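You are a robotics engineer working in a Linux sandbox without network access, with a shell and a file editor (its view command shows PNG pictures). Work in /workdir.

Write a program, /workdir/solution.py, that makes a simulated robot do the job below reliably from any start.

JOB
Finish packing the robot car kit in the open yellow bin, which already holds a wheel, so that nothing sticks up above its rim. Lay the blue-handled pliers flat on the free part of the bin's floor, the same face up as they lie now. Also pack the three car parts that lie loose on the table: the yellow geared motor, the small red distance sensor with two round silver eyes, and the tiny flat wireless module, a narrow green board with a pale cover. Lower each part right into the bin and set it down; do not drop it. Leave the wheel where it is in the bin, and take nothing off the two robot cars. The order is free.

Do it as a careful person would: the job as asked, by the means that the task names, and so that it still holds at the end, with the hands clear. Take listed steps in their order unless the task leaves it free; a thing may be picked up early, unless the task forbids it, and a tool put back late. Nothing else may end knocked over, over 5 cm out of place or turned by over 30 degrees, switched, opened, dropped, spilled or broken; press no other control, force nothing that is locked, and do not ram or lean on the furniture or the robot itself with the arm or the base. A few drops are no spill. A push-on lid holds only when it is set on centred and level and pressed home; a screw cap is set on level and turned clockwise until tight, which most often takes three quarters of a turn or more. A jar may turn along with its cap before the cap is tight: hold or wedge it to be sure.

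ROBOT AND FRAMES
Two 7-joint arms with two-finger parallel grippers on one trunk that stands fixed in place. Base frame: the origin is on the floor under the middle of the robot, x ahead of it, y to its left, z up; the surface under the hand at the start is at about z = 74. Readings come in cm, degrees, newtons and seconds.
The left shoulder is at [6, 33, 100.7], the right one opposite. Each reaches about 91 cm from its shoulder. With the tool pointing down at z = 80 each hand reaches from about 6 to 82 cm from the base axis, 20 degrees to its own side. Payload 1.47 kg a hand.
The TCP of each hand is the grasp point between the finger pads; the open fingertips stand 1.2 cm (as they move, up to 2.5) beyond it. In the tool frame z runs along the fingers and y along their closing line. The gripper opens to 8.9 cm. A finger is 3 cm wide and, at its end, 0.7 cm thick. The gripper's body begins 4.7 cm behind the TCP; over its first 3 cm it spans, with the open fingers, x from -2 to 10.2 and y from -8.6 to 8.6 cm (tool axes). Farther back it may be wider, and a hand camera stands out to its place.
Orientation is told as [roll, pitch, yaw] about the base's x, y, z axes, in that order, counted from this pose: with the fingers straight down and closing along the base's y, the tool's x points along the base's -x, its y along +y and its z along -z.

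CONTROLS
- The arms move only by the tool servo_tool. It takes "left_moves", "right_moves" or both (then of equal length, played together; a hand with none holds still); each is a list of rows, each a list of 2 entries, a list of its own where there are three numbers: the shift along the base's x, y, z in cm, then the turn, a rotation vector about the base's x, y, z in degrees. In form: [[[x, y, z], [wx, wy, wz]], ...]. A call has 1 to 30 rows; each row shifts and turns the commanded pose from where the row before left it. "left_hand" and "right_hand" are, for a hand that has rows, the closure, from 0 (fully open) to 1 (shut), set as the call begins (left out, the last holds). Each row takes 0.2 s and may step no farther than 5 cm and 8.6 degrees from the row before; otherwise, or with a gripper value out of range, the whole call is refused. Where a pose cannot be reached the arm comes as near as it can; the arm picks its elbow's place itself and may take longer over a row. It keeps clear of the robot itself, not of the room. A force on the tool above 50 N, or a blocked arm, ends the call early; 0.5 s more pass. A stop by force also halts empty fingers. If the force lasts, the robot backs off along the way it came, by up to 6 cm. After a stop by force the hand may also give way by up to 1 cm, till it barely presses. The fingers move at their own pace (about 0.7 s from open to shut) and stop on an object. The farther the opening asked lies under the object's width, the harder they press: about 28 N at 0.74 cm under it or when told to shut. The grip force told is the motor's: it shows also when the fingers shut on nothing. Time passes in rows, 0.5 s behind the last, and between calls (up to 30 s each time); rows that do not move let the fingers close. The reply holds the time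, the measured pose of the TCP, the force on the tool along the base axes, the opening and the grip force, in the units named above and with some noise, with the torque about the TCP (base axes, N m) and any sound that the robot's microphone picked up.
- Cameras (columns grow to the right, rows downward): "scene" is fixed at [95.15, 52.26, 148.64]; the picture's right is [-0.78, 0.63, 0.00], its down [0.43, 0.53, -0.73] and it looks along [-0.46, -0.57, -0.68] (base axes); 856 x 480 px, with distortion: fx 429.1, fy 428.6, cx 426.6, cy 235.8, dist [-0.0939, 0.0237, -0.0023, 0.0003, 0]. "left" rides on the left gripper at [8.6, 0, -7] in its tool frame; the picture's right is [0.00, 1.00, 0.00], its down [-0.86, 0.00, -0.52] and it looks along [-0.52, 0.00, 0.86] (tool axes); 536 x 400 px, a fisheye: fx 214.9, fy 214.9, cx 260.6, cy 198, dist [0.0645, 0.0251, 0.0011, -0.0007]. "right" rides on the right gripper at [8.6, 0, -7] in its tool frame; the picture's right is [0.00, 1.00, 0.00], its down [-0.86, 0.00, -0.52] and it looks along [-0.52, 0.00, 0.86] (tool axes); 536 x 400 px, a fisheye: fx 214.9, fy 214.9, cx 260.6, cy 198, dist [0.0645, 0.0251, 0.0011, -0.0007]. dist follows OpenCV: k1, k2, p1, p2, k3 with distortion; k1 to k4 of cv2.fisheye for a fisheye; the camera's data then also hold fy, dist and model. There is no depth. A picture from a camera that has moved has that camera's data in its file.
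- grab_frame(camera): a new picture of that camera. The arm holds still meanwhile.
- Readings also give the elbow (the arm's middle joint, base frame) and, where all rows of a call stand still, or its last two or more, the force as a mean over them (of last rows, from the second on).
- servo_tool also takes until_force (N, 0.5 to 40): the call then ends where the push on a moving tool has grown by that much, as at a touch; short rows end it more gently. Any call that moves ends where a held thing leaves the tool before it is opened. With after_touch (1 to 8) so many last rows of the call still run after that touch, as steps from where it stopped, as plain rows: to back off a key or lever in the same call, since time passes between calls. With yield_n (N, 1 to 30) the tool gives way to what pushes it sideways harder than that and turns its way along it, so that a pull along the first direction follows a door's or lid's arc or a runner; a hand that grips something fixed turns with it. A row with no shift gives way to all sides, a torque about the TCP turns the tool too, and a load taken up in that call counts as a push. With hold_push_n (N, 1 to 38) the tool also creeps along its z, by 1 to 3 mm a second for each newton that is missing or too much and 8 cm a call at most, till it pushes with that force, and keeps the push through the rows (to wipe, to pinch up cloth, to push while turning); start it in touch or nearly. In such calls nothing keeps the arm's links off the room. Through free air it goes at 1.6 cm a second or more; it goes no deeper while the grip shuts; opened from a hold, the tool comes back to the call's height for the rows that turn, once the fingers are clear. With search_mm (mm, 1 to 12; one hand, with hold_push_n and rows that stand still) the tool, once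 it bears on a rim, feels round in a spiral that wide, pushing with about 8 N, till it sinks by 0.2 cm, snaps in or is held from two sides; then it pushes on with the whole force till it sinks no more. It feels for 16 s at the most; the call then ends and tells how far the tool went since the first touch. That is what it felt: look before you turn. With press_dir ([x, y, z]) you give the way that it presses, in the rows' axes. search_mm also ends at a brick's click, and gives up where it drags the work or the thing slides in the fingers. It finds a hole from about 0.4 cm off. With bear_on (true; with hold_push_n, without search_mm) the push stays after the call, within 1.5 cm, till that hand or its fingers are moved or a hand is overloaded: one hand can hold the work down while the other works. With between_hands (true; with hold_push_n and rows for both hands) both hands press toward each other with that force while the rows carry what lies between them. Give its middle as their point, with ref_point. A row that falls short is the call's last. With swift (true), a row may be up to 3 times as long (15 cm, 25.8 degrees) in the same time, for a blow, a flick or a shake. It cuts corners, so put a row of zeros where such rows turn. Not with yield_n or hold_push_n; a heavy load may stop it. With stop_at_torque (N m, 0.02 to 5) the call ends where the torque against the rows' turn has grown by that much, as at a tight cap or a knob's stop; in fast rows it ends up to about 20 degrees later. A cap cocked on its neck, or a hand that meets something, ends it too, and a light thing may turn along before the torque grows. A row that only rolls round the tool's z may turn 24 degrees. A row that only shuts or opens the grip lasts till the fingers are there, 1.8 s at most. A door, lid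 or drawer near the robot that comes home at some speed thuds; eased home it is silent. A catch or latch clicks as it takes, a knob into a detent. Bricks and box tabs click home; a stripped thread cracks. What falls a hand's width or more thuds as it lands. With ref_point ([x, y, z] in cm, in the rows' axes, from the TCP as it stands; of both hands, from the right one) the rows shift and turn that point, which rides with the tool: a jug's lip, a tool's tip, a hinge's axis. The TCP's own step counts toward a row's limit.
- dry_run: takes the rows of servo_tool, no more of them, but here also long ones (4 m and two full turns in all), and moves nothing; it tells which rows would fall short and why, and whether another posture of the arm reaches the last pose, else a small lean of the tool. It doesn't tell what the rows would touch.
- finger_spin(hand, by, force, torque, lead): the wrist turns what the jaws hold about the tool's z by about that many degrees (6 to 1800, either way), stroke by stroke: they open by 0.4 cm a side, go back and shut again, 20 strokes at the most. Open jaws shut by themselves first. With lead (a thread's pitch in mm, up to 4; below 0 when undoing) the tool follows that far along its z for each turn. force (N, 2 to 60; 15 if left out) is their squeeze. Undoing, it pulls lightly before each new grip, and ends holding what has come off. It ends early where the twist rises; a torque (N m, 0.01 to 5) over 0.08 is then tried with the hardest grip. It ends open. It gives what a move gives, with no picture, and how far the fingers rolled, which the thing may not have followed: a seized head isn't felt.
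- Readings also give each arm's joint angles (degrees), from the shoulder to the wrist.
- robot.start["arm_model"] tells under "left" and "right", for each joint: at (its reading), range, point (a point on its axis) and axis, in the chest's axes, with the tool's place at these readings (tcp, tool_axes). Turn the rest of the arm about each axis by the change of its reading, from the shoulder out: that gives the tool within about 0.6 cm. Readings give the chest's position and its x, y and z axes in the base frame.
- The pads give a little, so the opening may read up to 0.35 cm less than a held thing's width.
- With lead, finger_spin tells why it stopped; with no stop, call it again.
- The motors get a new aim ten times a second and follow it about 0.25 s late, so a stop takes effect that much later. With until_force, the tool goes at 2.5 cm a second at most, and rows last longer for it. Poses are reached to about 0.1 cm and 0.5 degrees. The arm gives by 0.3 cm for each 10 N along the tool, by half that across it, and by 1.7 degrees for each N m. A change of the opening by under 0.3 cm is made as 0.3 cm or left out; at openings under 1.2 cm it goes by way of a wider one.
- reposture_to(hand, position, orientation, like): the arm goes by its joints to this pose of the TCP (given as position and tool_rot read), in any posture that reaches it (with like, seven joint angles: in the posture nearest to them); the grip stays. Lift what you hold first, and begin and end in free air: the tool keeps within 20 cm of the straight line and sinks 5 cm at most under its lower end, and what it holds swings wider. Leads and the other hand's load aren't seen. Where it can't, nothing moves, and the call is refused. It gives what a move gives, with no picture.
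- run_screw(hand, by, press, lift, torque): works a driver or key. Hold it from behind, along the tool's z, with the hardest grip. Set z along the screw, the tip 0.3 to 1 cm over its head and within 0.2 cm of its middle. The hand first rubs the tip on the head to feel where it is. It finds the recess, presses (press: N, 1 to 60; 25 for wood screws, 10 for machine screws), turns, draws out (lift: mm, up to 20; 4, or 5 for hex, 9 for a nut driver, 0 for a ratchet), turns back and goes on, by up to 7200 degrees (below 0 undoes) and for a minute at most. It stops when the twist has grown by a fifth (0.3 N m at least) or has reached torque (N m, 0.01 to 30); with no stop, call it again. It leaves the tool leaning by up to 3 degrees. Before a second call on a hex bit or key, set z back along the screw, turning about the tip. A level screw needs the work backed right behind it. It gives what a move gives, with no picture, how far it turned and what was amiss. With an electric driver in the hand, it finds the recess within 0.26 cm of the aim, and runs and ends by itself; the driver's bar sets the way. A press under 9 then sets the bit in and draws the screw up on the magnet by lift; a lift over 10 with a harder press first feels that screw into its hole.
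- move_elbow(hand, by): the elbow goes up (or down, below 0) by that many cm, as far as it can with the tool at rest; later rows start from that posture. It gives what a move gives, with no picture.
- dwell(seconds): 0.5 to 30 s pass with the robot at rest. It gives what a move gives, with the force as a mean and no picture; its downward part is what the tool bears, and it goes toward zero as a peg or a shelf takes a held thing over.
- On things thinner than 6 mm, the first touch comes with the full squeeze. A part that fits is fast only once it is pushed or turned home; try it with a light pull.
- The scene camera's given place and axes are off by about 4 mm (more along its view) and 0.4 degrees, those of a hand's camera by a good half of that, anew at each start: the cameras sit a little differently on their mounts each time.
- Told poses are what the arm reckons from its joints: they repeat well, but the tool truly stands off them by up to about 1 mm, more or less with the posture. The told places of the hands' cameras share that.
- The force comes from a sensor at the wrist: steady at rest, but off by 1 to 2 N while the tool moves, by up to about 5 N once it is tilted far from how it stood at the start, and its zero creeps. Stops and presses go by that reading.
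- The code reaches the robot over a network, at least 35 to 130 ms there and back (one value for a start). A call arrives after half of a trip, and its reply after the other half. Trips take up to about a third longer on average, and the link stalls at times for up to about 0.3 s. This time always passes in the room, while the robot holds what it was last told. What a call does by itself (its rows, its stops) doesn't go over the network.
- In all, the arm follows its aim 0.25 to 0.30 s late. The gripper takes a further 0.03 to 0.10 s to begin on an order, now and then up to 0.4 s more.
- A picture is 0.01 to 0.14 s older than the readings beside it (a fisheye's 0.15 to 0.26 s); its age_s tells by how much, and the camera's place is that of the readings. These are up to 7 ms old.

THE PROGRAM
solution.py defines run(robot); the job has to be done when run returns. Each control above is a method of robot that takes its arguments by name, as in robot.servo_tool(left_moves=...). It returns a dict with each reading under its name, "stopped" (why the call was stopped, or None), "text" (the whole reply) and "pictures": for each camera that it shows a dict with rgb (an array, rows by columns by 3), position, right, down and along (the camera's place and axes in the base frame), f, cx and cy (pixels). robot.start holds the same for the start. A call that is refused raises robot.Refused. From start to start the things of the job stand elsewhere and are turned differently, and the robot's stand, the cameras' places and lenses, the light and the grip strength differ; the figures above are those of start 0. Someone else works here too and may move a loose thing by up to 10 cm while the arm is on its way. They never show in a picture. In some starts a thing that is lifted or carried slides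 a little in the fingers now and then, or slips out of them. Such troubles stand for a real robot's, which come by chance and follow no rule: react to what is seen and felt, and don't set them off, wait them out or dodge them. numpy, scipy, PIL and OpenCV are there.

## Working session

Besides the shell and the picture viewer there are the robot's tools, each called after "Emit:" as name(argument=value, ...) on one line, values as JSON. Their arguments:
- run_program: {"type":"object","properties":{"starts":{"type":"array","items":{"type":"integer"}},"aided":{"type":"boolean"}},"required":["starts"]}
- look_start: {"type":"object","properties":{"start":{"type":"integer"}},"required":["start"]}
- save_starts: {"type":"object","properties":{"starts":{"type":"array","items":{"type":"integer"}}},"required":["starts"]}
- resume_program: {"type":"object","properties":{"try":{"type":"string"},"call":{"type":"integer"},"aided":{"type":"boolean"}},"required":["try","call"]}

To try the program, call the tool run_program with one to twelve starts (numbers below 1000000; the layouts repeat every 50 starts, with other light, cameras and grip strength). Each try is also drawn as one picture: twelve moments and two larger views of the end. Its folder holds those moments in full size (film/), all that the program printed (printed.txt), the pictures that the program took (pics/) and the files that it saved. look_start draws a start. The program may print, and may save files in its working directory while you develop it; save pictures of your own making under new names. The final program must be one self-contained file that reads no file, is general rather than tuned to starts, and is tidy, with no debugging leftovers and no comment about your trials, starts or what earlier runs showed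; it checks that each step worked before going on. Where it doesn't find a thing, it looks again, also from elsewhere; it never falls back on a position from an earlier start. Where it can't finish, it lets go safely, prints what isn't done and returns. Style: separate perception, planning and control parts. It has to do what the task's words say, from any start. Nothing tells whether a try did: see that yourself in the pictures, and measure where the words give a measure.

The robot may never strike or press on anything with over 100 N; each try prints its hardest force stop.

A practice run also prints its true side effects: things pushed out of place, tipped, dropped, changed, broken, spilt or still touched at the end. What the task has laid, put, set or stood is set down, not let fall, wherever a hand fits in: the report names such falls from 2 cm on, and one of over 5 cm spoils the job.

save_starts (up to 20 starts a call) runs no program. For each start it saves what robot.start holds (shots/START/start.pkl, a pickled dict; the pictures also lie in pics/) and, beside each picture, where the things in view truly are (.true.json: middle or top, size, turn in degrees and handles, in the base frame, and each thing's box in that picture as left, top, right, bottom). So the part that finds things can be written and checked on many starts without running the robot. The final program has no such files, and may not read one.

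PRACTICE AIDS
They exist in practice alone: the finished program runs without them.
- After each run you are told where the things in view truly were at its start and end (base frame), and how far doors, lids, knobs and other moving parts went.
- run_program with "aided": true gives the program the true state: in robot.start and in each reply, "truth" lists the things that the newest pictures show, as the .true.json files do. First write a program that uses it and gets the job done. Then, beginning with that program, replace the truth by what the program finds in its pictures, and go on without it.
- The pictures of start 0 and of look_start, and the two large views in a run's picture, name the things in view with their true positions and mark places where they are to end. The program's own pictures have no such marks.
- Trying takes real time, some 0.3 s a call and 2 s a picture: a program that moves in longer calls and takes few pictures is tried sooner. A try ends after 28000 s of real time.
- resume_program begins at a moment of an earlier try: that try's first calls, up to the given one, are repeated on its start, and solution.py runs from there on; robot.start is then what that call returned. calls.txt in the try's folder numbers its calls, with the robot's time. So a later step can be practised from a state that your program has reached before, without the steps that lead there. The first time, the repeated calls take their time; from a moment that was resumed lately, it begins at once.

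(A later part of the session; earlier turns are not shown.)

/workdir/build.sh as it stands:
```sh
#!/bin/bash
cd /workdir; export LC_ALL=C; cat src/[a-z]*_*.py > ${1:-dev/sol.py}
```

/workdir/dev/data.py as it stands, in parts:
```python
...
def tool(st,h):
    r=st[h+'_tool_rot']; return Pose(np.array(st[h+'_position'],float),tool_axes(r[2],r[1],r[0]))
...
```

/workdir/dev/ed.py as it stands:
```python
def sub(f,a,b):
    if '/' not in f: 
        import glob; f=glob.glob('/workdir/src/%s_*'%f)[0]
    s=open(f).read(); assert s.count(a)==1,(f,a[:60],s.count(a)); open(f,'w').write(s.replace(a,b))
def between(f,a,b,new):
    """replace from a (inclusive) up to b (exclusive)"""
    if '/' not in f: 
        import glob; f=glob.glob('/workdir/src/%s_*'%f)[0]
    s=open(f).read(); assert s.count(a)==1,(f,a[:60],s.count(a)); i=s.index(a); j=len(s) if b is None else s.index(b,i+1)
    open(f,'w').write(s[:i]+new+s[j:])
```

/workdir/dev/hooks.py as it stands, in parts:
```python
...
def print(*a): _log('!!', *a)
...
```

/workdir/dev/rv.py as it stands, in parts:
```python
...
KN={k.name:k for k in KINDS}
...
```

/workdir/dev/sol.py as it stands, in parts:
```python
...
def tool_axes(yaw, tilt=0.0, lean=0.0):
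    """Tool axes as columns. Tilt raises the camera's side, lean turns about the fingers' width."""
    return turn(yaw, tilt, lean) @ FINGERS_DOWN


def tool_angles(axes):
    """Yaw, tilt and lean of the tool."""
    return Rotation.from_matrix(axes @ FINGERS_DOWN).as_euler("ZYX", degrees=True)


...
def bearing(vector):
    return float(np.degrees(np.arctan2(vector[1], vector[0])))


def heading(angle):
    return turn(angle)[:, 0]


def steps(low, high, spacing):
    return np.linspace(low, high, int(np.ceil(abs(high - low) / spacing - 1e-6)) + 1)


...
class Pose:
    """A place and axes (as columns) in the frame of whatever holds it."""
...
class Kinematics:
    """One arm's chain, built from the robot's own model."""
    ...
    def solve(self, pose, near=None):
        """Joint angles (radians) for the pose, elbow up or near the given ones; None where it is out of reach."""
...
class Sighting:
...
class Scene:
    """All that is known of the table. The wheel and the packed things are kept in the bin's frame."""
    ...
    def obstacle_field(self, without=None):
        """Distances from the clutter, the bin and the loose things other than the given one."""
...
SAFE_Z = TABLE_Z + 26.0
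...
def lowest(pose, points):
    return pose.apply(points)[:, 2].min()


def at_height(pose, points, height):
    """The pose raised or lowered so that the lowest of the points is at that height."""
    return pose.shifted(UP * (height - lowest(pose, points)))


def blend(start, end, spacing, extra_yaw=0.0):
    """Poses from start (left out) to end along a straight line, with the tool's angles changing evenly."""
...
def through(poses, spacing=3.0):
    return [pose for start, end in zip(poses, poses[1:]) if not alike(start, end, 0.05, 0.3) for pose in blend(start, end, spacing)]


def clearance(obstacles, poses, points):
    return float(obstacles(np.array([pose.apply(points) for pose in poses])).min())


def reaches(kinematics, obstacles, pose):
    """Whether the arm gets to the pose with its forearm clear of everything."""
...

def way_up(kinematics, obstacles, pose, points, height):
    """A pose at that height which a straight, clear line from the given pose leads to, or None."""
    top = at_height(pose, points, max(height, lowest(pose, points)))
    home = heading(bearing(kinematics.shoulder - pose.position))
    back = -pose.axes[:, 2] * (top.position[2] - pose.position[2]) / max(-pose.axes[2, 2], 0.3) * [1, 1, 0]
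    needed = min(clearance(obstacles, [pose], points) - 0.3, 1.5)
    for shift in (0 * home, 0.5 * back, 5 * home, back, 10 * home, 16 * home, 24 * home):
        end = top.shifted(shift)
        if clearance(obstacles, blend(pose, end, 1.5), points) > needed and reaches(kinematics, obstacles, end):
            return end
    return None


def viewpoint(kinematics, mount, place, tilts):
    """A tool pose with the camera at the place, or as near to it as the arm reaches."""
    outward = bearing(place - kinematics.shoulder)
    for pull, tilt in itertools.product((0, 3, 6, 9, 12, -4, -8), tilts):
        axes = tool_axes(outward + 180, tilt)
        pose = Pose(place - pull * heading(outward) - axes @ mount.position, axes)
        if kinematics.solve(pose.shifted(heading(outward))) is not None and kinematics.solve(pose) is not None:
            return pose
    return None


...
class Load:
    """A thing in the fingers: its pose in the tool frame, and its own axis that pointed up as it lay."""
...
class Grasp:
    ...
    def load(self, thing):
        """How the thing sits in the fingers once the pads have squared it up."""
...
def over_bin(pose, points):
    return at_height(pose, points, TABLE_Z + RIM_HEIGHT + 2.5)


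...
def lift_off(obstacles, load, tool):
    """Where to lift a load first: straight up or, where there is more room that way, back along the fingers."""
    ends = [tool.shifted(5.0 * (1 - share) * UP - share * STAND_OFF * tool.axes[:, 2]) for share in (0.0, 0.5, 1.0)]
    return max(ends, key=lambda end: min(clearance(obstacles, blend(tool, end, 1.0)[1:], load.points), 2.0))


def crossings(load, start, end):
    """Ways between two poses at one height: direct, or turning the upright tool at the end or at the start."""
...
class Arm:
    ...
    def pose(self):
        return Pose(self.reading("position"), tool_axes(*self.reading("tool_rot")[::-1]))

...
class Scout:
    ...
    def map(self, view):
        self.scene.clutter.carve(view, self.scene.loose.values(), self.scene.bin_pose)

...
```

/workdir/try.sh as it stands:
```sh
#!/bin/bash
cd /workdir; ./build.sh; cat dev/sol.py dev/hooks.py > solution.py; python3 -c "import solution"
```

```bash
cd /workdir && sed -n 200,400p src/g_plan.py
```

```text
    def narrow(self, points, spots, room):
        """Those of the spots where points about the TCP stay clear, and by how much."""
        cells = self.shuffle(self.cells(points[points[:, 2] < self.HIGH[2]]) @ self.strides)
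        shifts = np.round(spots / self.CELL).astype(int) @ self.strides
        for group in np.split(cells, [12, 48, 160]):
            if len(group) and len(spots):
                room = np.minimum(room, self.values[shifts[:, None] + group].min(1))
                clear = room > 0.3 - 0.2 * self.slack
                spots, shifts, room = spots[clear], shifts[clear], room[clear]
        return spots, room

    def room_for_hand(self, opening, tilt, lean, level):
        """For each yaw that fits at all: its rotation, the spots and the clearance at each."""
        key = (opening, tilt, lean, level)
        if key not in self.hand_spots:
            hand = hand_points(opening)
            points = at_height(Pose(np.zeros(3), tool_axes(0, tilt, lean)), hand, level).apply(hand)
            fits = [(rotation, *self.narrow(points @ rotation.T, self.spots, np.inf))
                    for rotation in map(turn, range(0, 360, 10))]
            self.hand_spots[key] = [fit for fit in fits if len(fit[1])]
        return self.hand_spots[key]

    def hindrance(self, points, spots):
        """For each spot, how much a thing with these points about it is in the way of those still to come."""
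        if self.last:
            return 0.0
        points, spots = points[:, :2] * self.mirror, spots[:, :2] * self.mirror
        middle = (points.min(0) + points.max(0)) / 2
        if self.kind is PLIERS:
            return 0.7 * np.maximum(0, spots[:, 0] + points[points[:, 1] < middle[1], 0].max() - self.kind.slot[0])
        return np.abs(spots + middle - self.kind.slot) @ [0.3, 0.5]

    def options(self, load, level):
        """Tool poses at touch-down in the bin's frame with their costs, cheapest first."""
        thing, corners = load.held.apply(self.kind.points(0.9)), load.held.apply(self.kind.points(20.0))
        opening = round(min(load.width + RELEASE_PLAY, FULL_OPENING), 1)
        points, up = np.vstack([thing, hand_points(opening)]), load.held.axes @ load.up
        underside = corners - np.outer(corners @ up - (corners @ up).min(), up)
        found = []
        for tilt, lean in itertools.product(range(-20, 41, 5), range(-25, 26, 5)):
            pose = at_height(Pose(np.zeros(3), tool_axes(0, tilt, lean)), points, level)
            fall = pose.apply(underside)[:, 2].max() - level
            if fall > 1.5 + 0.3 * self.slack or (pose.axes @ up)[2] < np.cos(np.radians(22 + 4 * self.slack)):
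                continue
            if load.site.free_side and load.free_side_rise(pose) < 8.0 - 2.0 * self.slack:
                continue
            for rotation, spots, room in self.room_for_hand(opening, tilt, lean, level):
                turned = Pose(np.zeros(3), rotation) @ pose
                spots, room = self.narrow(turned.apply(thing), spots, room)
                if len(spots):
                    costs = (5.0 * np.maximum(0, 0.85 - room) ** 2 + 0.25 * np.maximum(0, 1.5 - room) + 0.4 * fall ** 2
                             + self.hindrance(turned.apply(corners), spots))
                    found.append((float(costs.min()), turned.shifted(spots[np.argmin(costs)])))
        return sorted(found, key=lambda item: item[0])


def over_bin(pose, points):
    return at_height(pose, points, TABLE_Z + RIM_HEIGHT + 2.5)


def first_reachable(kinematics, obstacles, bin_pose, options, points):
    for cost, pose in options[:40]:
        if all(reaches(kinematics, obstacles, step) for step in (bin_pose @ pose, over_bin(bin_pose @ pose, points))):
            return cost, pose
    return np.inf, None


@dataclass
class Plan:
    """Which hand takes a thing and how; without a target in the bin it first brings it out into the open."""
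    hand: str
    grasp: Grasp
    entry: Pose
    target: Pose
    level: float
    cost: float
    strain: float


def clear_grasps(kind, thing, obstacles, shunned):
    """Grasps that leave the hand room, with their costs, cheapest first."""
    queue = [(grasp.awkwardness() + 1.5 * sum(map(grasp.same_way, shunned)), number, False, grasp)
             for number, grasp in enumerate(grasp_choices(kind, thing))]
    heapq.heapify(queue)
    while queue:
        cost, number, checked, grasp = heapq.heappop(queue)
        if checked:
            yield cost, grasp
            continue
        room = grasp_room(grasp, thing, obstacles)
        if room > 0.25:
            heapq.heappush(queue, (cost + crowding(room), number, True, grasp))


def plain_set_down(floor, thing):
    """The level in the bin (its floor, if there is room) and the cost of setting down from a plain grasp."""
    grasps = [grasp for grasp in grasp_choices(floor.kind, thing)
              if grasp.awkwardness() < 0.1 and grasp.tilt >= 0]
    for level in LEVELS:
        costs = [cost for grasp in grasps for cost, _ in floor.options(grasp.load(thing), level)[:1]]
        if costs:
            return level, min(costs)
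    return FLOOR_HEIGHT, 5.0


def plan_pick(scene, sighting, arms, last_hand, shunned=()):
    """The cheapest clear and reachable grasp, counting what it leaves for setting the thing down."""
    kind, thing = sighting.kind, sighting.pose
    obstacles, floor = scene.obstacle_field(kind), FloorPlan(scene, kind)
    level, plain_cost = plain_set_down(floor, thing)
    best, options = None, {}
    for cost, grasp in clear_grasps(kind, thing, obstacles, shunned):
        if best is not None and (cost + plain_cost - 0.9 >= best.cost or len(options) >= 60):
            break
        key = (id(grasp.site), grasp.flip, grasp.tilt, grasp.lean)
        if key in options:
            continue
        poses, load = grasp.approach(thing), grasp.load(thing)
        for hand, kinematics in arms.items():
            outward = heading(bearing(thing.position - kinematics.shoulder))
            if not all(reaches(kinematics, obstacles, pose) for pose in (poses[-1].shifted(outward), poses[0])):
                continue
            entry = way_up(kinematics, obstacles, poses[0], hand_points(round(grasp.opening, 1)), SAFE_Z)
            if entry is None:
                continue
            if key not in options:
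                options[key] = floor.options(load, level)
            place_cost, target = first_reachable(kinematics, obstacles, scene.bin_pose, options[key], load.points)
            if place_cost > plain_cost + REGRASP_COST:
                place_cost, target = plain_cost + REGRASP_COST, None
            stretch = np.linalg.norm((thing.position - kinematics.shoulder)[:2])
            total = cost + place_cost + 0.005 * stretch + 0.05 * (hand != last_hand)
            if best is None or total < best.cost:
                best = Plan(hand, grasp, entry, target, level, total, cost)
    return best


def plan_set_down(scene, kinematics, load, tool, level, shunned):
    """The best tool pose at touch-down in the bin's frame, rather one that turns the tool little, or None."""
    axes = (scene.bin_pose.inverse() @ tool).axes
    options = [(cost + angle_between(pose.axes, axes) / 200 + sum(alike(pose, other, 2.0, 40.0) for other in shunned), pose)
               for cost, pose in FloorPlan(scene, load.kind, 1.0).options(load, level)]
    options.sort(key=lambda item: item[0])
    return first_reachable(kinematics, scene.obstacle_field(), scene.bin_pose, options, load.points)[1]


def lift_off(obstacles, load, tool):
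    """Where to lift a load first: straight up or, where there is more room that way, back along the fingers."""
    ends = [tool.shifted(5.0 * (1 - share) * UP - share * STAND_OFF * tool.axes[:, 2]) for share in (0.0, 0.5, 1.0)]
    return max(ends, key=lambda end: min(clearance(obstacles, blend(tool, end, 1.0)[1:], load.points), 2.0))


def crossings(load, start, end):
    """Ways between two poses at one height: direct, or turning the upright tool at the end or at the start."""
    def upright(place, pose):
        tool = load.cradled(Pose(place.position, tool_axes(tool_angles(pose.axes)[0])))
        return at_height(tool, load.points, lowest(place, load.points))

    legs = [(load.cradled(start), load.cradled(end)), (start, load.cradled(end)),
            (upright(end, start), upright(end, end)), (upright(start, start), upright(start, end))]
    for first, last in legs:
        short = wrap(tool_angles(last.axes)[0] - tool_angles(first.axes)[0])
        for extra_yaw in (0.0, -360.0 * np.sign(short)):
            yield through([start, first]) + blend(first, last, 3.0, extra_yaw) + through([last, end])


def plan_carry(scene, kinematics, load, tool, joints, goal):
    """Closely spaced poses on the lowest clear way to the goal, or None."""
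    obstacles, points = scene.obstacle_field(), load.points
    least = max(lowest(goal, points), min(lowest(tool, points), SAFE_Z))
    for height in steps(least, max(least, SAFE_Z), 3.0):
        start, end = (way_up(kinematics, obstacles, pose, points, height) for pose in (tool, goal))
        if start is None or end is None:
            continue
        for crossing in crossings(load, start, end):
            poses = through([tool, start]) + crossing + through([end, goal])
            if clearance(obstacles, crossing, points) > 1.5 and kinematics.tracks(joints, poses):
                return poses
    return None


def open_place(scene, kinematics, load, tool):
    """A pose near by that sets the held thing down in the open, with the tool turned as it is."""
    obstacles, clutter, points = scene.obstacle_field(), scene.clutter, load.points
    tool = load.cradled(tool, 10.0)
    thing = (tool @ load.held).position
    margin = ndimage.distance_transform_edt(clutter.table) * clutter.CELL
    room = np.minimum(obstacles.values[:, :, 12:].min(2) / 1.6, np.minimum(obstacles.values.min(2), margin))[::3, ::3].ravel()
    places = lattice(clutter.axes[0][::3], clutter.axes[1][::3], [thing[2]])
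    stretch = np.linalg.norm((places - kinematics.shoulder)[:, :2], axis=1)
    costs = (np.maximum(0, 6.5 - room) ** 2 + 0.1 * np.linalg.norm(places - thing, axis=1)
             + 0.5 * np.maximum(0, stretch - 66) + 0.5 * np.maximum(0, 40 - stretch))
    for index in np.argsort(costs)[:300]:
        pose = at_height(tool.shifted(places[index] - thing), points, TABLE_Z)
        if room[index] > 3 and clearance(obstacles, [pose], points) > 1.5 and reaches(kinematics, obstacles, pose):
            return pose
    return None
```

```bash
cd /workdir && cat src/h_control.py
```

```text
# ======================================================================================================
# Control
# ======================================================================================================

class Setback(Exception):
    """A step did not work out and has to be tried afresh."""


class Link:
    """The robot and its newest readings."""

    def __init__(self, robot):
        self.robot = robot
        self.readings = robot.start

    def call(self, control, **arguments):
        try:
            self.readings = getattr(self.robot, control)(**arguments)
        except self.robot.Refused as refusal:
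            raise Setback(f"{control} was refused: {refusal}") from refusal
        return self.readings["stopped"]


class Arm:
    """One arm with its gripper, its camera and what it holds."""
    STILL = [[0.0, 0.0, 0.0], [0.0, 0.0, 0.0]]

    def __init__(self, link, name):
        self.link, self.name = link, name
        self.kinematics = Kinematics(link.robot.start, name)
        self.camera = Camera(link.robot.start["pictures"][name], self.pose)
        self.side = np.sign(self.kinematics.shoulder[1])
        self.load = None

    def reading(self, key):
        return np.array(self.link.readings[f"{self.name}_{key}"], float)

    @property
    def pose(self):
        return Pose(self.reading("position"), tool_axes(*self.reading("tool_rot")[::-1]))

    @property
    def joints(self):
        return np.radians(self.reading("joint angles"))

    @property
    def opening(self):
        return float(np.clip(self.reading("grip_width"), 0.0, FULL_OPENING))

    @property
    def points(self):
        return self.load.points if self.load else hand_points(round(self.opening, 1))

    def call(self, control, **arguments):
        """Use a control and make sure that the load is still there afterwards."""
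        stopped = self.link.call(control, **arguments)
        if self.load and stopped:
            self.link.call("dwell", seconds=0.8)
        if self.load and self.opening < 0.25:
            self.load = None
            raise Setback("it slipped out of the fingers")
        return stopped

    def servo(self, rows, **options):
        for first in range(0, len(rows), 30):
            stopped = self.call("servo_tool", **{f"{self.name}_moves": rows[first:first + 30]}, **options)
            if stopped:
                return stopped
        return None

    def follow(self, poses, **options):
        """Go through closely spaced poses; tells why the move was cut short, if it was."""
        rows = [[(b.position - a.position).tolist(), Rotation.from_matrix(b.axes @ a.axes.T).as_rotvec(degrees=True).tolist()]
                for a, b in zip([self.pose] + poses, poses)]
        return self.servo(rows, **options)

    def travel(self, poses, **options):
        """Go through closely spaced poses and check that the tool got to the last."""
        stopped = self.follow(poses, **options)
        if not stopped and not alike(self.pose, poses[-1], 0.25, 1.2) and alike(self.pose, poses[-1], 3.0, 15.0):
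            stopped = self.follow(blend(self.pose, poses[-1], 1.0), **options)
        if stopped or not alike(self.pose, poses[-1], 0.5, 2.5):
            raise Setback(stopped or "the tool did not get to its pose")

    def move(self, pose, spacing=3.5, **options):
        self.travel(blend(self.pose, pose, spacing), **options)

    def swing(self, pose):
        """Go to a pose high above the table by the joints, ending with the elbow up."""
        joints = self.kinematics.solve(pose)
        if joints is None:
            raise Setback("a pose is out of reach")
        stopped = self.call("reposture_to", hand=self.name, position=pose.position.tolist(),
                            orientation=tool_angles(pose.axes)[::-1].tolist(), like=np.degrees(joints).tolist())
        if stopped:
            raise Setback(stopped)

    def set_opening(self, opening):
        self.servo([self.STILL] * 2, **{f"{self.name}_hand": float(np.clip(1 - opening / FULL_OPENING, 0, 1))})

    def release(self, play):
        """Open the fingers by a little and return where that leaves the thing."""
        sighting, self.load = self.load.sighting(self.pose), None
        self.set_opening(self.opening + play)
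        return sighting

    def feel_down(self, depth, force):
        """Creep down until something is touched; tells whether it was."""
        return self.servo([[[0.0, 0.0, -0.08], [0.0, 0.0, 0.0]]] * int(np.ceil(depth / 0.08)), until_force=force) is not None

    def picture(self):
        self.call("dwell", seconds=0.5)
        return self.link.robot.grab_frame(camera=self.name)["pictures"][self.name], self.pose, self.opening

    def look(self):
        return View(self.camera, *self.picture())

    def parking(self):
        return Pose(np.array([28.0, 45.0 * self.side, SAFE_Z + 10]), tool_axes(120 * self.side))


class Team:
    """Both arms. One at a time works over the table while the other waits at the side."""

    def __init__(self, robot):
        link = Link(robot)
        self.arms = {name: Arm(link, name) for name in ("left", "right")}
        self.active = None
        self.scene = None

    def rise(self, arm):
        """Take the hand up to where it can swing freely."""
        if lowest(arm.pose, arm.points) < SAFE_Z - 0.6:
            top = self.scene and way_up(arm.kinematics, self.scene.obstacle_field(), arm.pose, arm.points, SAFE_Z)
            arm.move(top or at_height(arm.pose, arm.points, SAFE_Z))

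    def park(self, arm):
        if not alike(arm.pose, arm.parking(), 2.0):
            self.rise(arm)
            arm.swing(arm.parking())

    def bring(self, arm, pose, opening):
        """Bring an empty hand to a pose high above the table."""
        for other in self.arms.values():
            if other is not arm:
                self.park(other)
        self.active = arm
        self.rise(arm)
        if abs(arm.opening - opening) > 0.3:
            arm.set_opening(opening)
        arm.swing(pose)

    def picture_from(self, arm, place, tilts):
        """A picture with the camera high above the table, or None where the arm cannot get there."""
        pose = viewpoint(arm.kinematics, arm.camera.mount, np.asarray(place, float), tilts)
        if pose is None:
            return None
        try:
            self.bring(arm, pose, FULL_OPENING)
        except Setback:
            return None
        return arm.picture()

    def nearest_arm(self, place):
        return min(self.arms.values(), key=lambda arm: np.linalg.norm(place - arm.kinematics.shoulder) - 8 * (arm is self.active))


class Scout:
    """Takes the pictures and keeps the scene up to date."""
    SEEN = 0.48
    SURE = 0.7

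    def __init__(self, team):
        self.team = team
        self.matchers = {kind: Matcher(kind) for kind in KINDS}
        self.mistakes = {kind: [] for kind in KINDS}
        self.last_place = {}
        self.scene = None

    def sweep(self, arm):
        """Pictures of this arm's half of the table."""
        for x, y in ((42, 37), (63, 37), (84, 37), (84, 12), (63, 12), (42, 12)):
            picture = self.team.picture_from(arm, [x, y * arm.side, SAFE_Z + 13], (15, 0, 31) if x < 50 else (31, 40))
            if picture is not None:
                yield picture

    def survey(self):
        """Calibrate the cameras, find the bin and the things, and map the free room."""
        arms = self.team.arms.values()
        first = {arm: (arm.link.robot.start["pictures"][arm.name], arm.pose, arm.opening) for arm in arms}
        views = []
        for arm in arms:
            pictures = [first[arm], *self.sweep(arm)]
            arm.camera.calibrate([picture for picture, _, _ in pictures])
            views += [View(arm.camera, *picture) for picture in pictures]
        bin_pose = find_bin(views)
        if bin_pose is None:
            raise Setback("the bin is not to be seen")
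        self.scene = self.team.scene = Scene(bin_pose, find_wheel(views, bin_pose))
        for kind in KINDS:
            self.spot(kind, views)
        for view in views:
            self.map(view)

    def spot(self, kind, views, near=None):
        """Note the best sighting of a thing on the table in the views and return its score."""
        def allowed(place):
            return (not self.scene.in_bin(place) and (near is None or np.linalg.norm(place - near) < 16)
                    and all(np.linalg.norm(place - wrong) > 3.5 for wrong in self.mistakes[kind]))

        found = self.matchers[kind].search(views, allowed)
        if not found or found[0].score < self.SEEN:
            return 0.0
        self.scene.loose[kind] = found[0]
        self.last_place[kind] = found[0].pose.position
        return found[0].score

    def map(self, view):
        self.scene.clutter.carve(view, self.scene.loose.values(), self.scene.bin_pose)

    def look_around(self, place):
        """Views from above and about a place, one at a time."""
        arm = self.team.nearest_arm(place)
        axes = turn(bearing(place - arm.kinematics.shoulder))
        for offset in ((0, 0), (6, 9), (6, -9), (-10, 8), (-10, -8), (12, 0)):
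            picture = self.team.picture_from(arm, (place + axes @ [*offset, 0]) * [1, 1, 0] + UP * (SAFE_Z + 11), (31, 45, 15, 0))
            if picture is not None:
                view = View(arm.camera, *picture)
                self.map(view)
                yield view

    def search(self, kind):
        """Look for a thing, first about the place where it was last and then all over the table."""
        views = []
        if kind in self.last_place:
            views += itertools.islice(self.look_around(self.last_place[kind]), 2)
            if self.spot(kind, views) > self.SURE:
                return
        for arm in sorted(self.team.arms.values(), key=lambda arm: arm is not self.team.active):
            views += [View(arm.camera, *picture) for picture in self.sweep(arm)]
            if self.spot(kind, views) > self.SURE:
                return
        if kind not in self.scene.loose:
            raise Setback("it is not to be seen")

    def measure_bin(self, view, carried):
        """Measure the bin afresh from a view just above it."""
        pose = refit_bin(view, self.scene.bin_pose, carried)
        if pose is None:
            raise Setback("the bin is not where it was")
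        self.scene.bin_pose = pose

    def confirm(self, kind):
        """Look into the bin for a thing just set down."""
        bin_pose = self.scene.bin_pose
        for y in (-4, 4):
            self.team.picture_from(self.team.active, bin_pose.apply([0, y, 36]), (31, 15, 0))


class Packer:
    """Handles one thing at a time: picks it up, carries it and sets it down."""
    TRIES = 6

    def __init__(self, team, scout):
        self.team, self.scout, self.scene = team, scout, scout.scene

    def plan(self, kind, shunned):
        """Plan a pick, looking at the thing's surroundings from more sides while they seem tight."""
        chains = {name: arm.kinematics for name, arm in self.team.arms.items()}
        views = self.scout.look_around(self.scene.loose[kind].pose.position)
        while True:
            plan = plan_pick(self.scene, self.scene.loose[kind], chains, self.team.active.name, shunned)
            if plan is not None and plan.strain < 1.2 and plan.target is not None:
                return plan
            if not list(itertools.islice(views, 3)):
                break
        if plan is None:
            raise Setback("there is no room for the hand at it")
        return plan

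    def close_in(self, arm, plan):
        """Bring the hand to the stand-off and return the thing's pose as seen from there."""
        grasp, kind = plan.grasp, plan.grasp.kind
        expected = self.scene.loose[kind].pose
        self.team.bring(arm, plan.entry, grasp.opening)
        arm.move(grasp.approach(expected)[0])
        view = arm.look()
        del self.scene.loose[kind]
        if not self.scout.spot(kind, [view], expected.position):
            raise Setback("it is no longer there")
        self.scout.map(view)
        thing = self.scene.loose[kind].pose
        if not alike(thing, expected, 1.5, 15.0):
            raise Setback("it lies otherwise than thought")
        if grasp_room(grasp, thing, self.scene.obstacle_field(kind)) < 0.1:
            raise Setback("the hand has no room there")
        return thing

    def pinch(self, arm, grasp, thing):
        """Go down until the fingertips touch the surface, then close on the thing and lift it a little."""
        poses = grasp.approach(thing)
        try:
            arm.move(poses[0])
            arm.move(poses[-2], 0.5, until_force=5.0)
            touched = arm.feel_down(LAST_DESCENT + 0.5, 2.5)
            if not touched or arm.pose.position[2] > poses[-1].position[2] + 0.3:
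                raise Setback("the fingertips did not meet the surface where it should be")
            growth = (tip_reach(grasp.site.width) - tip_reach(grasp.opening)) * -poses[-1].axes[2, 2]
            arm.servo([[[0.0, 0.0, 0.1 + max(growth, 0.0)], [0.0, 0.0, 0.0]]])
            arm.set_opening(0.0)
            if abs(arm.opening - grasp.site.width) > 0.55:
                raise Setback(f"the fingers closed to {arm.opening:.1f} cm")
        except Setback:
            arm.set_opening(max(grasp.opening, arm.opening + RELEASE_PLAY))
            arm.move(poses[-2])
            arm.move(poses[0])
            raise
        load = grasp.load(thing)
        held = arm.pose.inverse() @ poses[-1] @ load.held
        arm.load = replace(load, held=held.shifted([0, -held.apply(grasp.site.point)[1], 0]), width=arm.opening)
        del self.scene.loose[grasp.kind]
        clear = arm.pose.shifted(UP * 0.4)
        arm.travel([clear] + blend(clear, lift_off(self.scene.obstacle_field(), arm.load, clear), 1.5))

    def carry(self, arm, goal):
        poses = plan_carry(self.scene, arm.kinematics, arm.load, arm.pose, arm.joints, goal)
        if poses is None:
            raise Setback("there is no clear way to carry it")
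        arm.travel(poses)

    def lower(self, arm, pose, depth):
        """Lower the load until it bears on something. If that is not near the pose, take it up again."""
        start = arm.pose
        touched = (arm.follow(blend(start, pose.shifted(UP * 1.2), 0.5), until_force=5.0)
                   or arm.feel_down(1.2 + depth, 3.0))
        if touched and arm.pose.position[2] < pose.position[2] + 1.3:
            return True
        arm.move(start, 2.0)
        return False

    def stow(self, arm, plan):
        """Carry the load into the bin, set it down and take the hand out."""
        self.carry(arm, over_bin(self.scene.bin_pose @ plan.target, arm.points))
        shunned = []
        for _ in range(3):
            self.scout.measure_bin(arm.look(), arm.load.sighting(arm.pose))
            target = plan_set_down(self.scene, arm.kinematics, arm.load, arm.pose, plan.level, shunned)
            if target is None:
                break
            pose = self.scene.bin_pose @ target
            if not alike(arm.pose, over_bin(pose, arm.points), 3.0, 20.0):
                self.carry(arm, over_bin(pose, arm.points))
            arm.move(over_bin(pose, arm.points))
            if self.lower(arm, pose, plan.level + 0.8):
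                sighting = arm.release(RELEASE_PLAY)
                self.scene.packed[sighting.kind] = self.scene.bin_pose.inverse() @ sighting.pose
                arm.move(over_bin(arm.pose, arm.points), 1.0)
                return
            shunned.append(target)
        raise Setback("it could not be set down in the bin")

    def put_on_table(self, arm, tool):
        """Set the load down at an open place near the given tool pose, where it can be taken anew."""
        pose = open_place(self.scene, arm.kinematics, arm.load, tool)
        if pose is None:
            raise Setback("there is no open place for it")
        self.carry(arm, pose.shifted(UP * 4.0))
        if not self.lower(arm, pose, 1.2):
            raise Setback("it did not come to rest on the table")
        sighting = arm.release(2.0)
        self.scene.loose[sighting.kind] = sighting
        arm.move(arm.pose.shifted(UP * 0.5 - arm.pose.axes[:, 2] * STAND_OFF), 2.0)

    def let_go(self, arm, tool):
        """Get rid of the load without letting it fall: on the open table, else on whatever is below."""
        try:
            self.put_on_table(arm, tool)
        except Setback:
            if arm.load:
                start = arm.pose
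                arm.follow(blend(start, at_height(start, arm.points, TABLE_Z - 1.0), 0.3), until_force=3.0)
                arm.release(RELEASE_PLAY)
                arm.move(start, 2.0)

    def attempt(self, kind, shunned):
        """One go at a thing. It ends in the bin, or at a better place on the table."""
        if kind not in self.scene.loose:
            self.scout.search(kind)
        plan = self.plan(kind, shunned)
        arm = self.team.arms[plan.hand]
        thing = self.close_in(arm, plan)
        tool = plan.grasp.tool_pose(thing)
        try:
            self.pinch(arm, plan.grasp, thing)
            if plan.target is None:
                self.put_on_table(arm, tool)
            else:
                self.stow(arm, plan)
                self.scout.confirm(kind)
        except Setback:
            self.scene.loose.pop(kind, None)
            self.scout.last_place[kind] = arm.pose.position
            if arm.load:
                self.let_go(arm, tool)
            raise

    def pack(self, kind):
        shunned = []
        for _ in range(self.TRIES):
            try:
                self.attempt(kind, shunned)
            except Setback as setback:
                print(f"{kind.name}: {setback}")
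                if "not to be seen" in str(setback) or "no room for" in str(setback):
                    return
            if kind in self.scene.packed:
                return


def run(robot):
    team = Team(robot)
    scout = Scout(team)
    scout.survey()
    packer = Packer(team, scout)
    for kind in KINDS:
        packer.pack(kind)
    team.park(team.active)
```

```bash
cd /workdir && cat dev/hooks.py dev/rv.py dev/ed.py; nproc; free -g
```

```text
# ---------------- DEV HOOKS ----------------
import builtins as _bi, pickle as _pk, time as _tm
np.set_printoptions(precision=2, suppress=True, linewidth=170)
_T = {}
_N = [0]
_L = [None, 0]
_t0 = _tm.process_time()
def _log(*a):
    with open('log.txt', 'a') as f: _bi.print('[%3.0f|%d]' % (_L[0].readings['t'], _L[1]), *a, file=f)
def print(*a): _log('!!', *a)
_call = Link.call
def _lcall(self, control, **k):
    _L[0] = self; _L[1] += 1
    r = _call(self, control, **k)
    if r and 'as much as was asked' not in r: _log('STOP', control, r[:160])
    return r
Link.call = _lcall
def _true(kind):
    t = _T.get(kind.name)
    if t is None: return None
    x, y = t['centre'][:2]
    if kind.name == 'pliers':
        p = np.array([x, y, 0]) + 0.78 * heading(t['yaw'] + 90); x, y = p[:2]
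    return Pose(np.array([x, y, t['centre'][2]]), turn(t['yaw'] + {MOTOR: 90, SENSOR: 3, MODULE: -14}.get(kind, 0)))
def _cmp(kind, pose):
    t = _true(kind)
    return '' if t is None else 'err %s %.0f tilt %s/%.0f' % (pose.position - t.position, wrap(bearing(pose.axes[:, 0]) - bearing(t.axes[:, 0])), _T[kind.name]['tilt'], np.degrees(np.arccos(np.clip(pose.axes[2, 2], -1, 1))))
def _picture(self):
    self.call("dwell", seconds=0.5)
    r = self.link.robot.grab_frame(camera=self.name); _L[1] += 1
    if r.get('truth'): _T.clear()
    for t in r.get('truth') or []:
        if 'centre' in t: _T[t['name']] = t
    p = r['pictures'][self.name]
    ld = self.load and dict(kind=self.load.kind.name, held=(self.load.held.position, self.load.held.axes), site=self.load.site.point)
    sc = _SC[0] and dict(bin=(_SC[0].bin_pose.position, _SC[0].bin_pose.axes), packed={k.name: (v.position, v.axes) for k, v in _SC[0].packed.items()})
    _pk.dump(dict(p, hand=self.name, tool=(self.pose.position, self.pose.axes), w=self.opening, truth=r.get('truth'), stage=_STAGE[-1], load=ld, scene=sc), open('v%03d.pkl' % _N[0], 'wb')); _N[0] += 1
    if self.load: _log('  held #%d w %.2f' % (_N[0] - 1, self.opening), _cmp(self.load.kind, self.pose @ self.load.held))
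    return p, self.pose, self.opening
Arm.picture = _picture
_STAGE = ['']
_SC = [None]
def _wrap(cls, name, after=None):
    if not hasattr(cls, name): return
    f = getattr(cls, name)
    def g(self, *a, **k):
        _STAGE.append(name)
        try: r = f(self, *a, **k)
        finally: _STAGE.pop()
        if after:
            m = after(self, r, *a, **k)
            if m is not None: _log(name, m)
        return r
    setattr(cls, name, g)
def _plan(self, p, *a):
    g = p.grasp
    return '%s %s site %s flip %d skew %d tilt %d lean %d play %.1f strain %.2f cost %.2f lvl %.1f -> %s' % (g.kind.name[:6], p.hand, np.array(g.site.point[:2] + (g.site.width,)), g.flip, g.skew, g.tilt, g.lean, g.play, p.strain, p.cost, p.level, 'FETCH' if p.target is None else '%s %s' % (p.target.position[:2], tool_angles(p.target.axes)))
def _binerr(self):
    _SC[0] = self.scene
    b = self.scene.bin_pose; t = _T.get('parts bin')
    return '%s %.1f %s' % (b.position[:2], bearing(b.axes[:, 0]), '' if t is None else 'true %s %s' % (t['centre'][:2], t['yaw']))
def _loose(s, k): return '%.2f %s' % (s.scene.loose[k].score, s.scene.loose[k].pose.position[:2]) if k in s.scene.loose else '-'
def _packed(s, k): return _cmp(k, s.scene.bin_pose @ s.scene.packed[k]) + ' at %s' % s.scene.packed[k].position if k in s.scene.packed else 'not packed'
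_wrap(Scout, 'survey', lambda s, r: _binerr(s) + ' wheel %s ' % s.scene.wheel + ' | '.join(k.name[:4] + ' ' + _loose(s, k) for k in KINDS))
_wrap(Packer, 'plan', _plan)
_wrap(Scout, 'search', lambda s, r, k: _loose(s, k))
_wrap(Packer, 'close_in', lambda s, r, arm, p: '#%d %.2f %s' % (_N[0] - 1, s.scene.loose[p.grasp.kind].score, _cmp(p.grasp.kind, r)))
_wrap(Packer, 'pinch', lambda s, r, arm, *a: 'w %.2f held %s' % (arm.opening, arm.load.held.position))
_wrap(Packer, 'carry', lambda s, r, arm, *a: 'w %.2f q %s elbow z %.0f' % (arm.opening, arm.reading('joint angles').round(), arm.reading('elbow')[2]))
_wrap(Scout, 'measure_bin', lambda s, r, *a: _binerr(s))
_wrap(Packer, 'lower', lambda s, r, arm, pose, *a, **k: '%s early %.2f at %s %s F %s w %.2f' % (r, _Z[0] - pose.position[2], (s.scene.bin_pose.inverse() @ pose).position, tool_angles(pose.axes).round(), arm.reading('force'), arm.opening))
_wrap(Packer, 'stow')
_wrap(Scout, 'confirm', lambda s, r, k: '#%d %s %s bin %s' % (_N[0] - 1, r, _packed(s, k), _binerr(s)))
_wrap(Packer, 'put_on_table', lambda *a: '')
_wrap(Packer, 'let_go', lambda *a: '')

import gzip as _gz
_init = Setback.__init__
def _sinit(self, *a):
    _init(self, *a)
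    if _SC[0] is not None:
        s = _SC[0]; P = lambda p: (p.position, p.axes)
        arms = _TEAM[0].arms
        d = dict(bin=P(s.bin_pose), wheel=s.wheel, solid=np.packbits(s.clutter.solid), table=s.clutter.table, loose={k.name: P(v.pose) for k, v in s.loose.items()},
                 packed={k.name: P(v) for k, v in s.packed.items()}, readings={k: v for k, v in _L[0].readings.items() if k != 'pictures'},
                 start={k: v for k, v in _L[0].robot.start.items() if k != 'pictures'},
                 loads={n: (a.load.kind.name, a.load.kind.sites.index(a.load.site), P(a.load.held), a.load.width, a.load.up) for n, a in arms.items() if a.load})
        _pk.dump(d, _gz.open('scene%03d.gz' % _L[1], 'wb'))
    _log('  setback', str(self)[:60], 'in', _STAGE[-1])
Setback.__init__ = _sinit
_TEAM = [None]
_wrap(Team, '__init__', lambda s, *a: _TEAM.__setitem__(0, s))

_Z = [0]
_servo = Arm.servo
def _sv(self, rows, **o):
    r = _servo(self, rows, **o)
    if 'until_force' in o: _Z[0] = self.pose.position[2]
    return r
Arm.servo = _sv
import sys; sys.path.insert(0,'/workdir/dev'); sys.path.insert(0,'/workdir')
import numpy as np, cv2, glob, pickle, time
from cam import tile
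import sol
from sol import *
np.set_printoptions(precision=2, suppress=True, linewidth=170)
class Run:
    def __init__(s,name):
        s.dir=glob.glob('/workdir/runs/%s*'%name)[0]; s.files=sorted(glob.glob(s.dir+'/v*.pkl')); s.C={}
        P=[]
        for f in s.files[:14]:
            p=pickle.load(open(f,'rb'))
            if p['stage']=='survey': P.append(p)
        for h in('left','right'):
            Q=[p for p in P if p['hand']==h]
            s.C[h]=Camera(Q[0],Pose(*Q[0]['tool'])); s.C[h].calibrate(Q)
            if hasattr(s.C[h],'balance'): s.C[h].balance([(p,Pose(*p['tool']),p['w']) for p in Q])
    def raw(s,i): return pickle.load(open(s.files[i],'rb'))
    def view(s,i):
        p=s.raw(i); v=View(s.C[p['hand']],p,Pose(*p['tool']),p['w']); v.rgb=p['rgb']; v.w=p['w']; v.stage=p['stage']
        v.truth={t['name']:t for t in p['truth'] or []}; return v
    def stages(s): return [(i,s.raw(i)['stage']) for i in range(len(s.files))]
def bgr(v): return np.ascontiguousarray(v.rgb[...,::-1])
def dots(im,v,pts,col=(255,0,255),z=1):
    for q in v.pixels(pts): cv2.circle(im,tuple((q*z).round().astype(int)),0,col,-1)
    return im
def save(ims,cols=2,name='a'):
    while len(ims)%cols: ims.append(ims[0]*0)
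    cv2.imwrite('/workdir/pics/%s.png'%name,np.vstack([np.hstack(ims[i:i+cols]) for i in range(0,len(ims),cols)]))
from data import truepose, show
def parts(M,v,pose,on_table=True):
    g=M.outline((pose.position-v.pose.position)@pose.axes); out=[]
    for n,p in g.items():
        c=sample(v.layers,v.pixels(pose.apply(p)))
        out.append('%s %s bare %.2f fit %.2f'%(n,np.median(c[:,:3],0),np.maximum(c[:,3]-1,0).mean(),likeness(n if n not in('rim','halo') else 'pale',c).mean()))
    return '\n   '.join(out)
KN={k.name:k for k in KINDS}
def carried(R,i,v):
    l=R.raw(i)['load']; return l and Sighting(KN[l['kind']],v.tool@Pose(*l['held']),1)
def truebin(v):
    t=v.truth['parts bin']; return flat_pose(*t['centre'][:2],t['yaw']) if 'centre' in t else flat_pose(*t['top'][:2],t['yaw'])
def sub(f,a,b):
    if '/' not in f: 
        import glob; f=glob.glob('/workdir/src/%s_*'%f)[0]
    s=open(f).read(); assert s.count(a)==1,(f,a[:60],s.count(a)); open(f,'w').write(s.replace(a,b))
def between(f,a,b,new):
    """replace from a (inclusive) up to b (exclusive)"""
    if '/' not in f: 
        import glob; f=glob.glob('/workdir/src/%s_*'%f)[0]
    s=open(f).read(); assert s.count(a)==1,(f,a[:60],s.count(a)); i=s.index(a); j=len(s) if b is None else s.index(b,i+1)
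    open(f,'w').write(s[:i]+new+s[j:])
2
               total        used        free      shared  buff/cache   available
Mem:               3           0           3           0           0           3
Swap:              0           0           0
```

```bash
cd /workdir && cat >> dev/rv.py <<'EOF'
import gzip
def load_scene(path):
    d=pickle.load(gzip.open(glob.glob('/workdir/runs/'+path)[0],'rb'))
    sc=Scene(Pose(*d['bin']),d['wheel']); c=sc.clutter
    c.solid=np.unpackbits(d['solid'])[:c.solid.size].reshape(c.solid.shape).astype(bool); c.table=d['table']
    sc.loose={KN[k]:Sighting(KN[k],Pose(*v),1) for k,v in d['loose'].items()}
    sc.packed={KN[k]:Pose(*v) for k,v in d['packed'].items()}
    K={h:Kinematics(d['start'],h) for h in('left','right')}
    r=d['readings']
    tools={h:Pose(np.array(r[h+'_position']),tool_axes(*r[h+'_tool_rot'][::-1])) for h in K}
    joints={h:np.radians(r[h+'_joint angles']) for h in K}
    loads={h:Load(KN[l[0]],KN[l[0]].sites[l[1]],Pose(*l[2]),l[3],l[4]) for h,l in d['loads'].items()}
    return sc,K,tools,joints,loads
EOF
./build.sh; grep -v "^\[.*survey" runs/016_start11/log.txt | head -12; ls runs/016_start11/*.gz runs/014_start8/*.gz; grep -B4 -A3 "no clear" runs/014_start8/log.txt | cut -c1-220
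```

```text
[ 93|61] plan pliers right site [-2.    1.92  1.44] flip 1 skew 0 tilt 10 lean 0 play 0.6 strain 1.60 cost 3.00 lvl 0.4 -> [-1.    0.75] [90. 10. 10.]
[107|67] close_in #18 0.88 err [ 0.03 -0.29  0.  ] -1 tilt 1/0
[121|73] pinch w 1.59 held [1.99 1.72 2.41]
[121|73]   setback there is no clear way to carry it in carry
[121|73]   setback there is no clear way to carry it in carry
[133|77] let_go 
[133|77] !! pliers: there is no clear way to carry it
[145|86] search 0.87 [58.77  5.98]
[145|86] plan pliers left site [-2.    1.92  1.44] flip 1 skew 0 tilt 10 lean 0 play 0.6 strain 0.85 cost 2.28 lvl 0.4 -> [-1.    0.75] [90. 10. 10.]
[162|93] close_in #21 0.88 err [0.05 0.04 0.  ] -0 tilt 1/0
[175|99] pinch w 1.51 held [2.03 1.72 2.42]
[179|100] carry w 1.51 q [ 12.   0.   5. 125.  14.  63. -81.] elbow z 130
runs/016_start11/scene073.gz
[314|173] plan wirele left site [0.  0.  1.6] flip 1 skew 0 tilt 0 lean 0 play 1.0 strain 0.00 cost 0.46 lvl 3.0 -> [-1.75  1.  ] [0. 0. 0.]
[344|179] close_in #32 0.59 err [ 0.09  0.37 -0.05] 13 tilt 0/0
[356|185] pinch w 1.60 held [-0.06  0.    2.47]
[366|189] let_go 
[366|189] !! wireless module: there is no clear way to carry it
[380|198] search 0.81 [70.62 23.41]
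[380|198] plan wirele left site [0.  0.  1.6] flip -1 skew 0 tilt 10 lean 0 play 1.0 strain 0.08 cost 0.54 lvl 3.0 -> [-2.   0.5] [ 0. 10.  0.]
[404|204] close_in #35 0.86 err [-0.06 -0.02 -0.05] -1 tilt 0/0ls: cannot access 'runs/014_start8/*.gz': No such file or directory
```

```bash
cd /workdir && cat > dev/t_carry.py <<'EOF'
from rv import *
sc,K,T,J,L=load_scene('016_start11/scene073.gz')
h='right'; k=K[h]; tool=T[h]; ld=L[h]; j=J[h]
print('tool',tool.position,tool_angles(tool.axes),np.degrees(j),'solve',np.degrees(k.solve(tool)),'near',np.degrees(k.solve(tool,j)), 'bin',sc.bin_pose.position)
print('range',np.degrees(k.low),np.degrees(k.high))
ob=sc.obstacle_field(); pts=ld.points
goal=over_bin(sc.bin_pose@Pose(np.array([-1,.75,3.]),tool_axes(90,10,10)),pts)
print('clear now',clearance(ob,[tool],pts))
least=max(lowest(goal,pts),min(lowest(tool,pts),SAFE_Z))
for height in steps(least,max(least,SAFE_Z),3.):
    s,e=(way_up(k,ob,p,pts,height) for p in (tool,goal))
    print(height,s and s.position,e and e.position)
    if s is None or e is None: continue
    for c in crossings(ld,s,e):
        poses=through([tool,s])+c+through([e,goal])
        jj=j; n=0
        for p in poses:
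            last,jj=jj,k.solve(p,jj)
            if jj is None or np.abs(jj-last).max()>.7 or jj[5]<.1: break
            n+=1
        print('  ',round(clearance(ob,c,pts),1),n,len(poses),np.degrees(last).round(), jj is not None and np.degrees(jj).round())
EOF
cd dev && python3 t_carry.py
```

```text
tool [60.47  7.62 84.09] [83.7 10.2 -0.1] [ 39.9  61.7  -1.8  42.1  -5.7  83.4 136.3] solve [ 39.23  61.8    0.    41.89  -7.24  83.58 136.78] near [ 39.92  61.92  -1.8   41.71  -5.68  83.61 136.25] bin [46.03 15.1  74.  ]
range [-171.56 -112.56 -171.56    0.44 -171.56  -91.56 -171.56] [171.56 114.56 171.56 170.   171.56 174.56 171.56]
clear now 1.8217074871063232
88.8 None [45.03 15.84 91.74]
91.6 None [45.03 15.84 94.54]
94.4 None [41.91 11.94 97.34]
97.2 None [ 41.91  11.94 100.14]
100.0 None [ 41.91  11.94 102.94]
```

```bash
cd /workdir && cat > /tmp/e.py <<'EOF'
import sys; sys.path.insert(0,'/workdir/dev')
from ed import *
between('g','def way_up(','def viewpoint(','''def way_up(kinematics, obstacles, pose, points, height):
    """A pose at that height which a straight, clear line from the given pose leads to, or None."""
    top = at_height(pose, points, max(height, lowest(pose, points)))
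    home = bearing(kinematics.shoulder - pose.position)
    back = -pose.axes[:, 2] * (top.position[2] - pose.position[2]) / max(-pose.axes[2, 2], 0.3) * [1, 1, 0]
    shifts = [0 * back, 0.5 * back, back] + [pull * heading(home + side) for pull in (2.5, 5, 10, 16, 24) for side in (0, 40, -40)]
    rooms = {}
    for share, enough in ((1.0, 1.5), (0.6, 0.7)):
        needed = min(share * clearance(obstacles, [pose], points) - 0.3, enough)
        for number, end in enumerate(map(top.shifted, shifts)):
            if number not in rooms:
                rooms[number] = clearance(obstacles, blend(pose, end, 1.5), points)
            if rooms[number] > needed:
                if reaches(kinematics, obstacles, end):
                    return end
                rooms[number] = -np.inf
    return None


''')
sub('g','''            if entry is None:
                continue
''','''            lifted = lift_off(obstacles, load, poses[-1])
            if entry is None or way_up(kinematics, obstacles, lifted, load.points, SAFE_Z) is None:
                continue
''')
EOF
python3 /tmp/e.py && ./try.sh && cd dev && python3 t_carry.py
```

```text
tool [60.47  7.62 84.09] [83.7 10.2 -0.1] [ 39.9  61.7  -1.8  42.1  -5.7  83.4 136.3] solve [ 39.23  61.8    0.    41.89  -7.24  83.58 136.78] near [ 39.92  61.92  -1.8   41.71  -5.68  83.61 136.25] bin [46.03 15.1  74.  ]
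range [-171.56 -112.56 -171.56    0.44 -171.56  -91.56 -171.56] [171.56 114.56 171.56 170.   171.56 174.56 171.56]
clear now 1.8217074871063232
88.8 [59.89  5.19 91.62] [45.03 15.84 91.74]
   2.1 3 16 [ 39.  52.  -2.  46.  -6.  88. 134.] False
   2.1 3 54 [ 39.  52.  -2.  46.  -6.  88. 134.] False
   2.3 6 12 [ 43.  60.  -2.  32.   1. 102. 135.] False
   2.2 8 52 [ 37.  60.  -2.  32.   2.  99. 170.] False
   2.4 14 14 [ 50.  53.  -2.  45.   7.  98. 139.] [ 52.  51.  -2.  48.   3.  95. 141.]
   2.3 15 58 [ 45.  34.  -2.  78.  25.  72. 170.] False
   2.5 4 15 [ 37.  62.  -2.  28.  -1. 100. 132.] False
   2.3 4 59 [ 37.  62.  -2.  28.  -1. 100. 132.] False
91.6 [59.89  5.19 94.42] [45.03 15.84 94.54]
   4.9 4 18 [ 39.  54.  -2.  38.  -6.  94. 134.] False
   4.9 4 56 [ 39.  54.  -2.  38.  -6.  94. 134.] False
   5.0 5 14 [ 40.  57.  -2.  33.  -4.  99. 134.] False
   5.0 5 54 [ 39.  59.  -2.  31.  -5.  99. 141.] False
   5.2 11 16 [ 45.  55.  -2.  36.  18. 105. 142.] False
   5.1 16 60 [ 45.  33.  -2.  75.  25.  76. 172.] False
   5.3 4 17 [ 39.  54.  -2.  38.  -6.  94. 134.] False
   5.1 4 61 [ 39.  54.  -2.  38.  -6.  94. 134.] False
94.4 [58.47  6.13 97.22] [43.47 13.89 97.34]
   7.7 5 20 [ 40.  55.  -2.  32.  -6. 100. 135.] False
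   7.6 5 59 [ 40.  55.  -2.  32.  -6. 100. 135.] False
   7.9 6 16 [ 41.  57.  -2.  28.  -3. 105. 135.] False
   7.9 5 57 [ 40.  55.  -2.  32.  -6. 100. 135.] False
   8.0 18 18 [ 52.  48.  -2.  50.   3.  96. 141.] [ 52.  51.  -2.  48.   3.  95. 141.]
   7.9 15 62 [ 44.  30.  -2.  75.  23.  82. 165.] False
   8.2 5 19 [ 40.  55.  -2.  32.  -6. 100. 135.] False
   7.9 5 63 [ 40.  55.  -2.  32.  -6. 100. 135.] False
97.2 [ 59.32   2.75 100.02] [ 43.47  13.89 100.14]
   10.5 6 22 [ 38.  50.  -2.  38.  -6. 100. 132.] False
   10.5 6 60 [ 38.  50.  -2.  38.  -6. 100. 132.] False
   10.6 7 18 [ 39.  52.  -2.  33.  -4. 104. 132.] False
   10.6 7 58 [ 37.  54.  -2.  29.  -5. 105. 139.] False
   10.9 20 20 [ 52.  48.  -2.  48.   3.  98. 141.] [ 52.  51.  -2.  48.   3.  95. 141.]
   10.7 17 64 [ 44.  30.  -2.  71.  23.  86. 167.] False
   11.1 6 21 [ 38.  50.  -2.  38.  -6. 100. 132.] False
   10.7 6 65 [ 38.  50.  -2.  38.  -6. 100. 132.] False
100.0 [ 58.17  -2.11 102.82] [ 41.91  11.94 102.94]
   13.2 9 27 [ 34.  44.  -2.  42.  -4. 105. 127.] False
   13.3 9 64 [ 34.  44.  -2.  42.  -4. 105. 127.] False
   13.5 14 23 [ 44.  50.  -2.  31.   6. 118. 136.] False
   13.6 13 62 [ 34.  41.  -2.  47.   1. 103. 166.] False
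   13.5 25 25 [ 52.  47.  -2.  50.   3.  96. 141.] [ 52.  51.  -2.  48.   3.  95. 141.]
   13.5 20 69 [ 44.  24.  -2.  75.  23.  87. 167.] False
   13.7 9 26 [ 33.  41.  -2.  46.  -2. 102. 128.] False
   13.5 9 70 [ 33.  41.  -2.  46.  -2. 102. 128.] False
```

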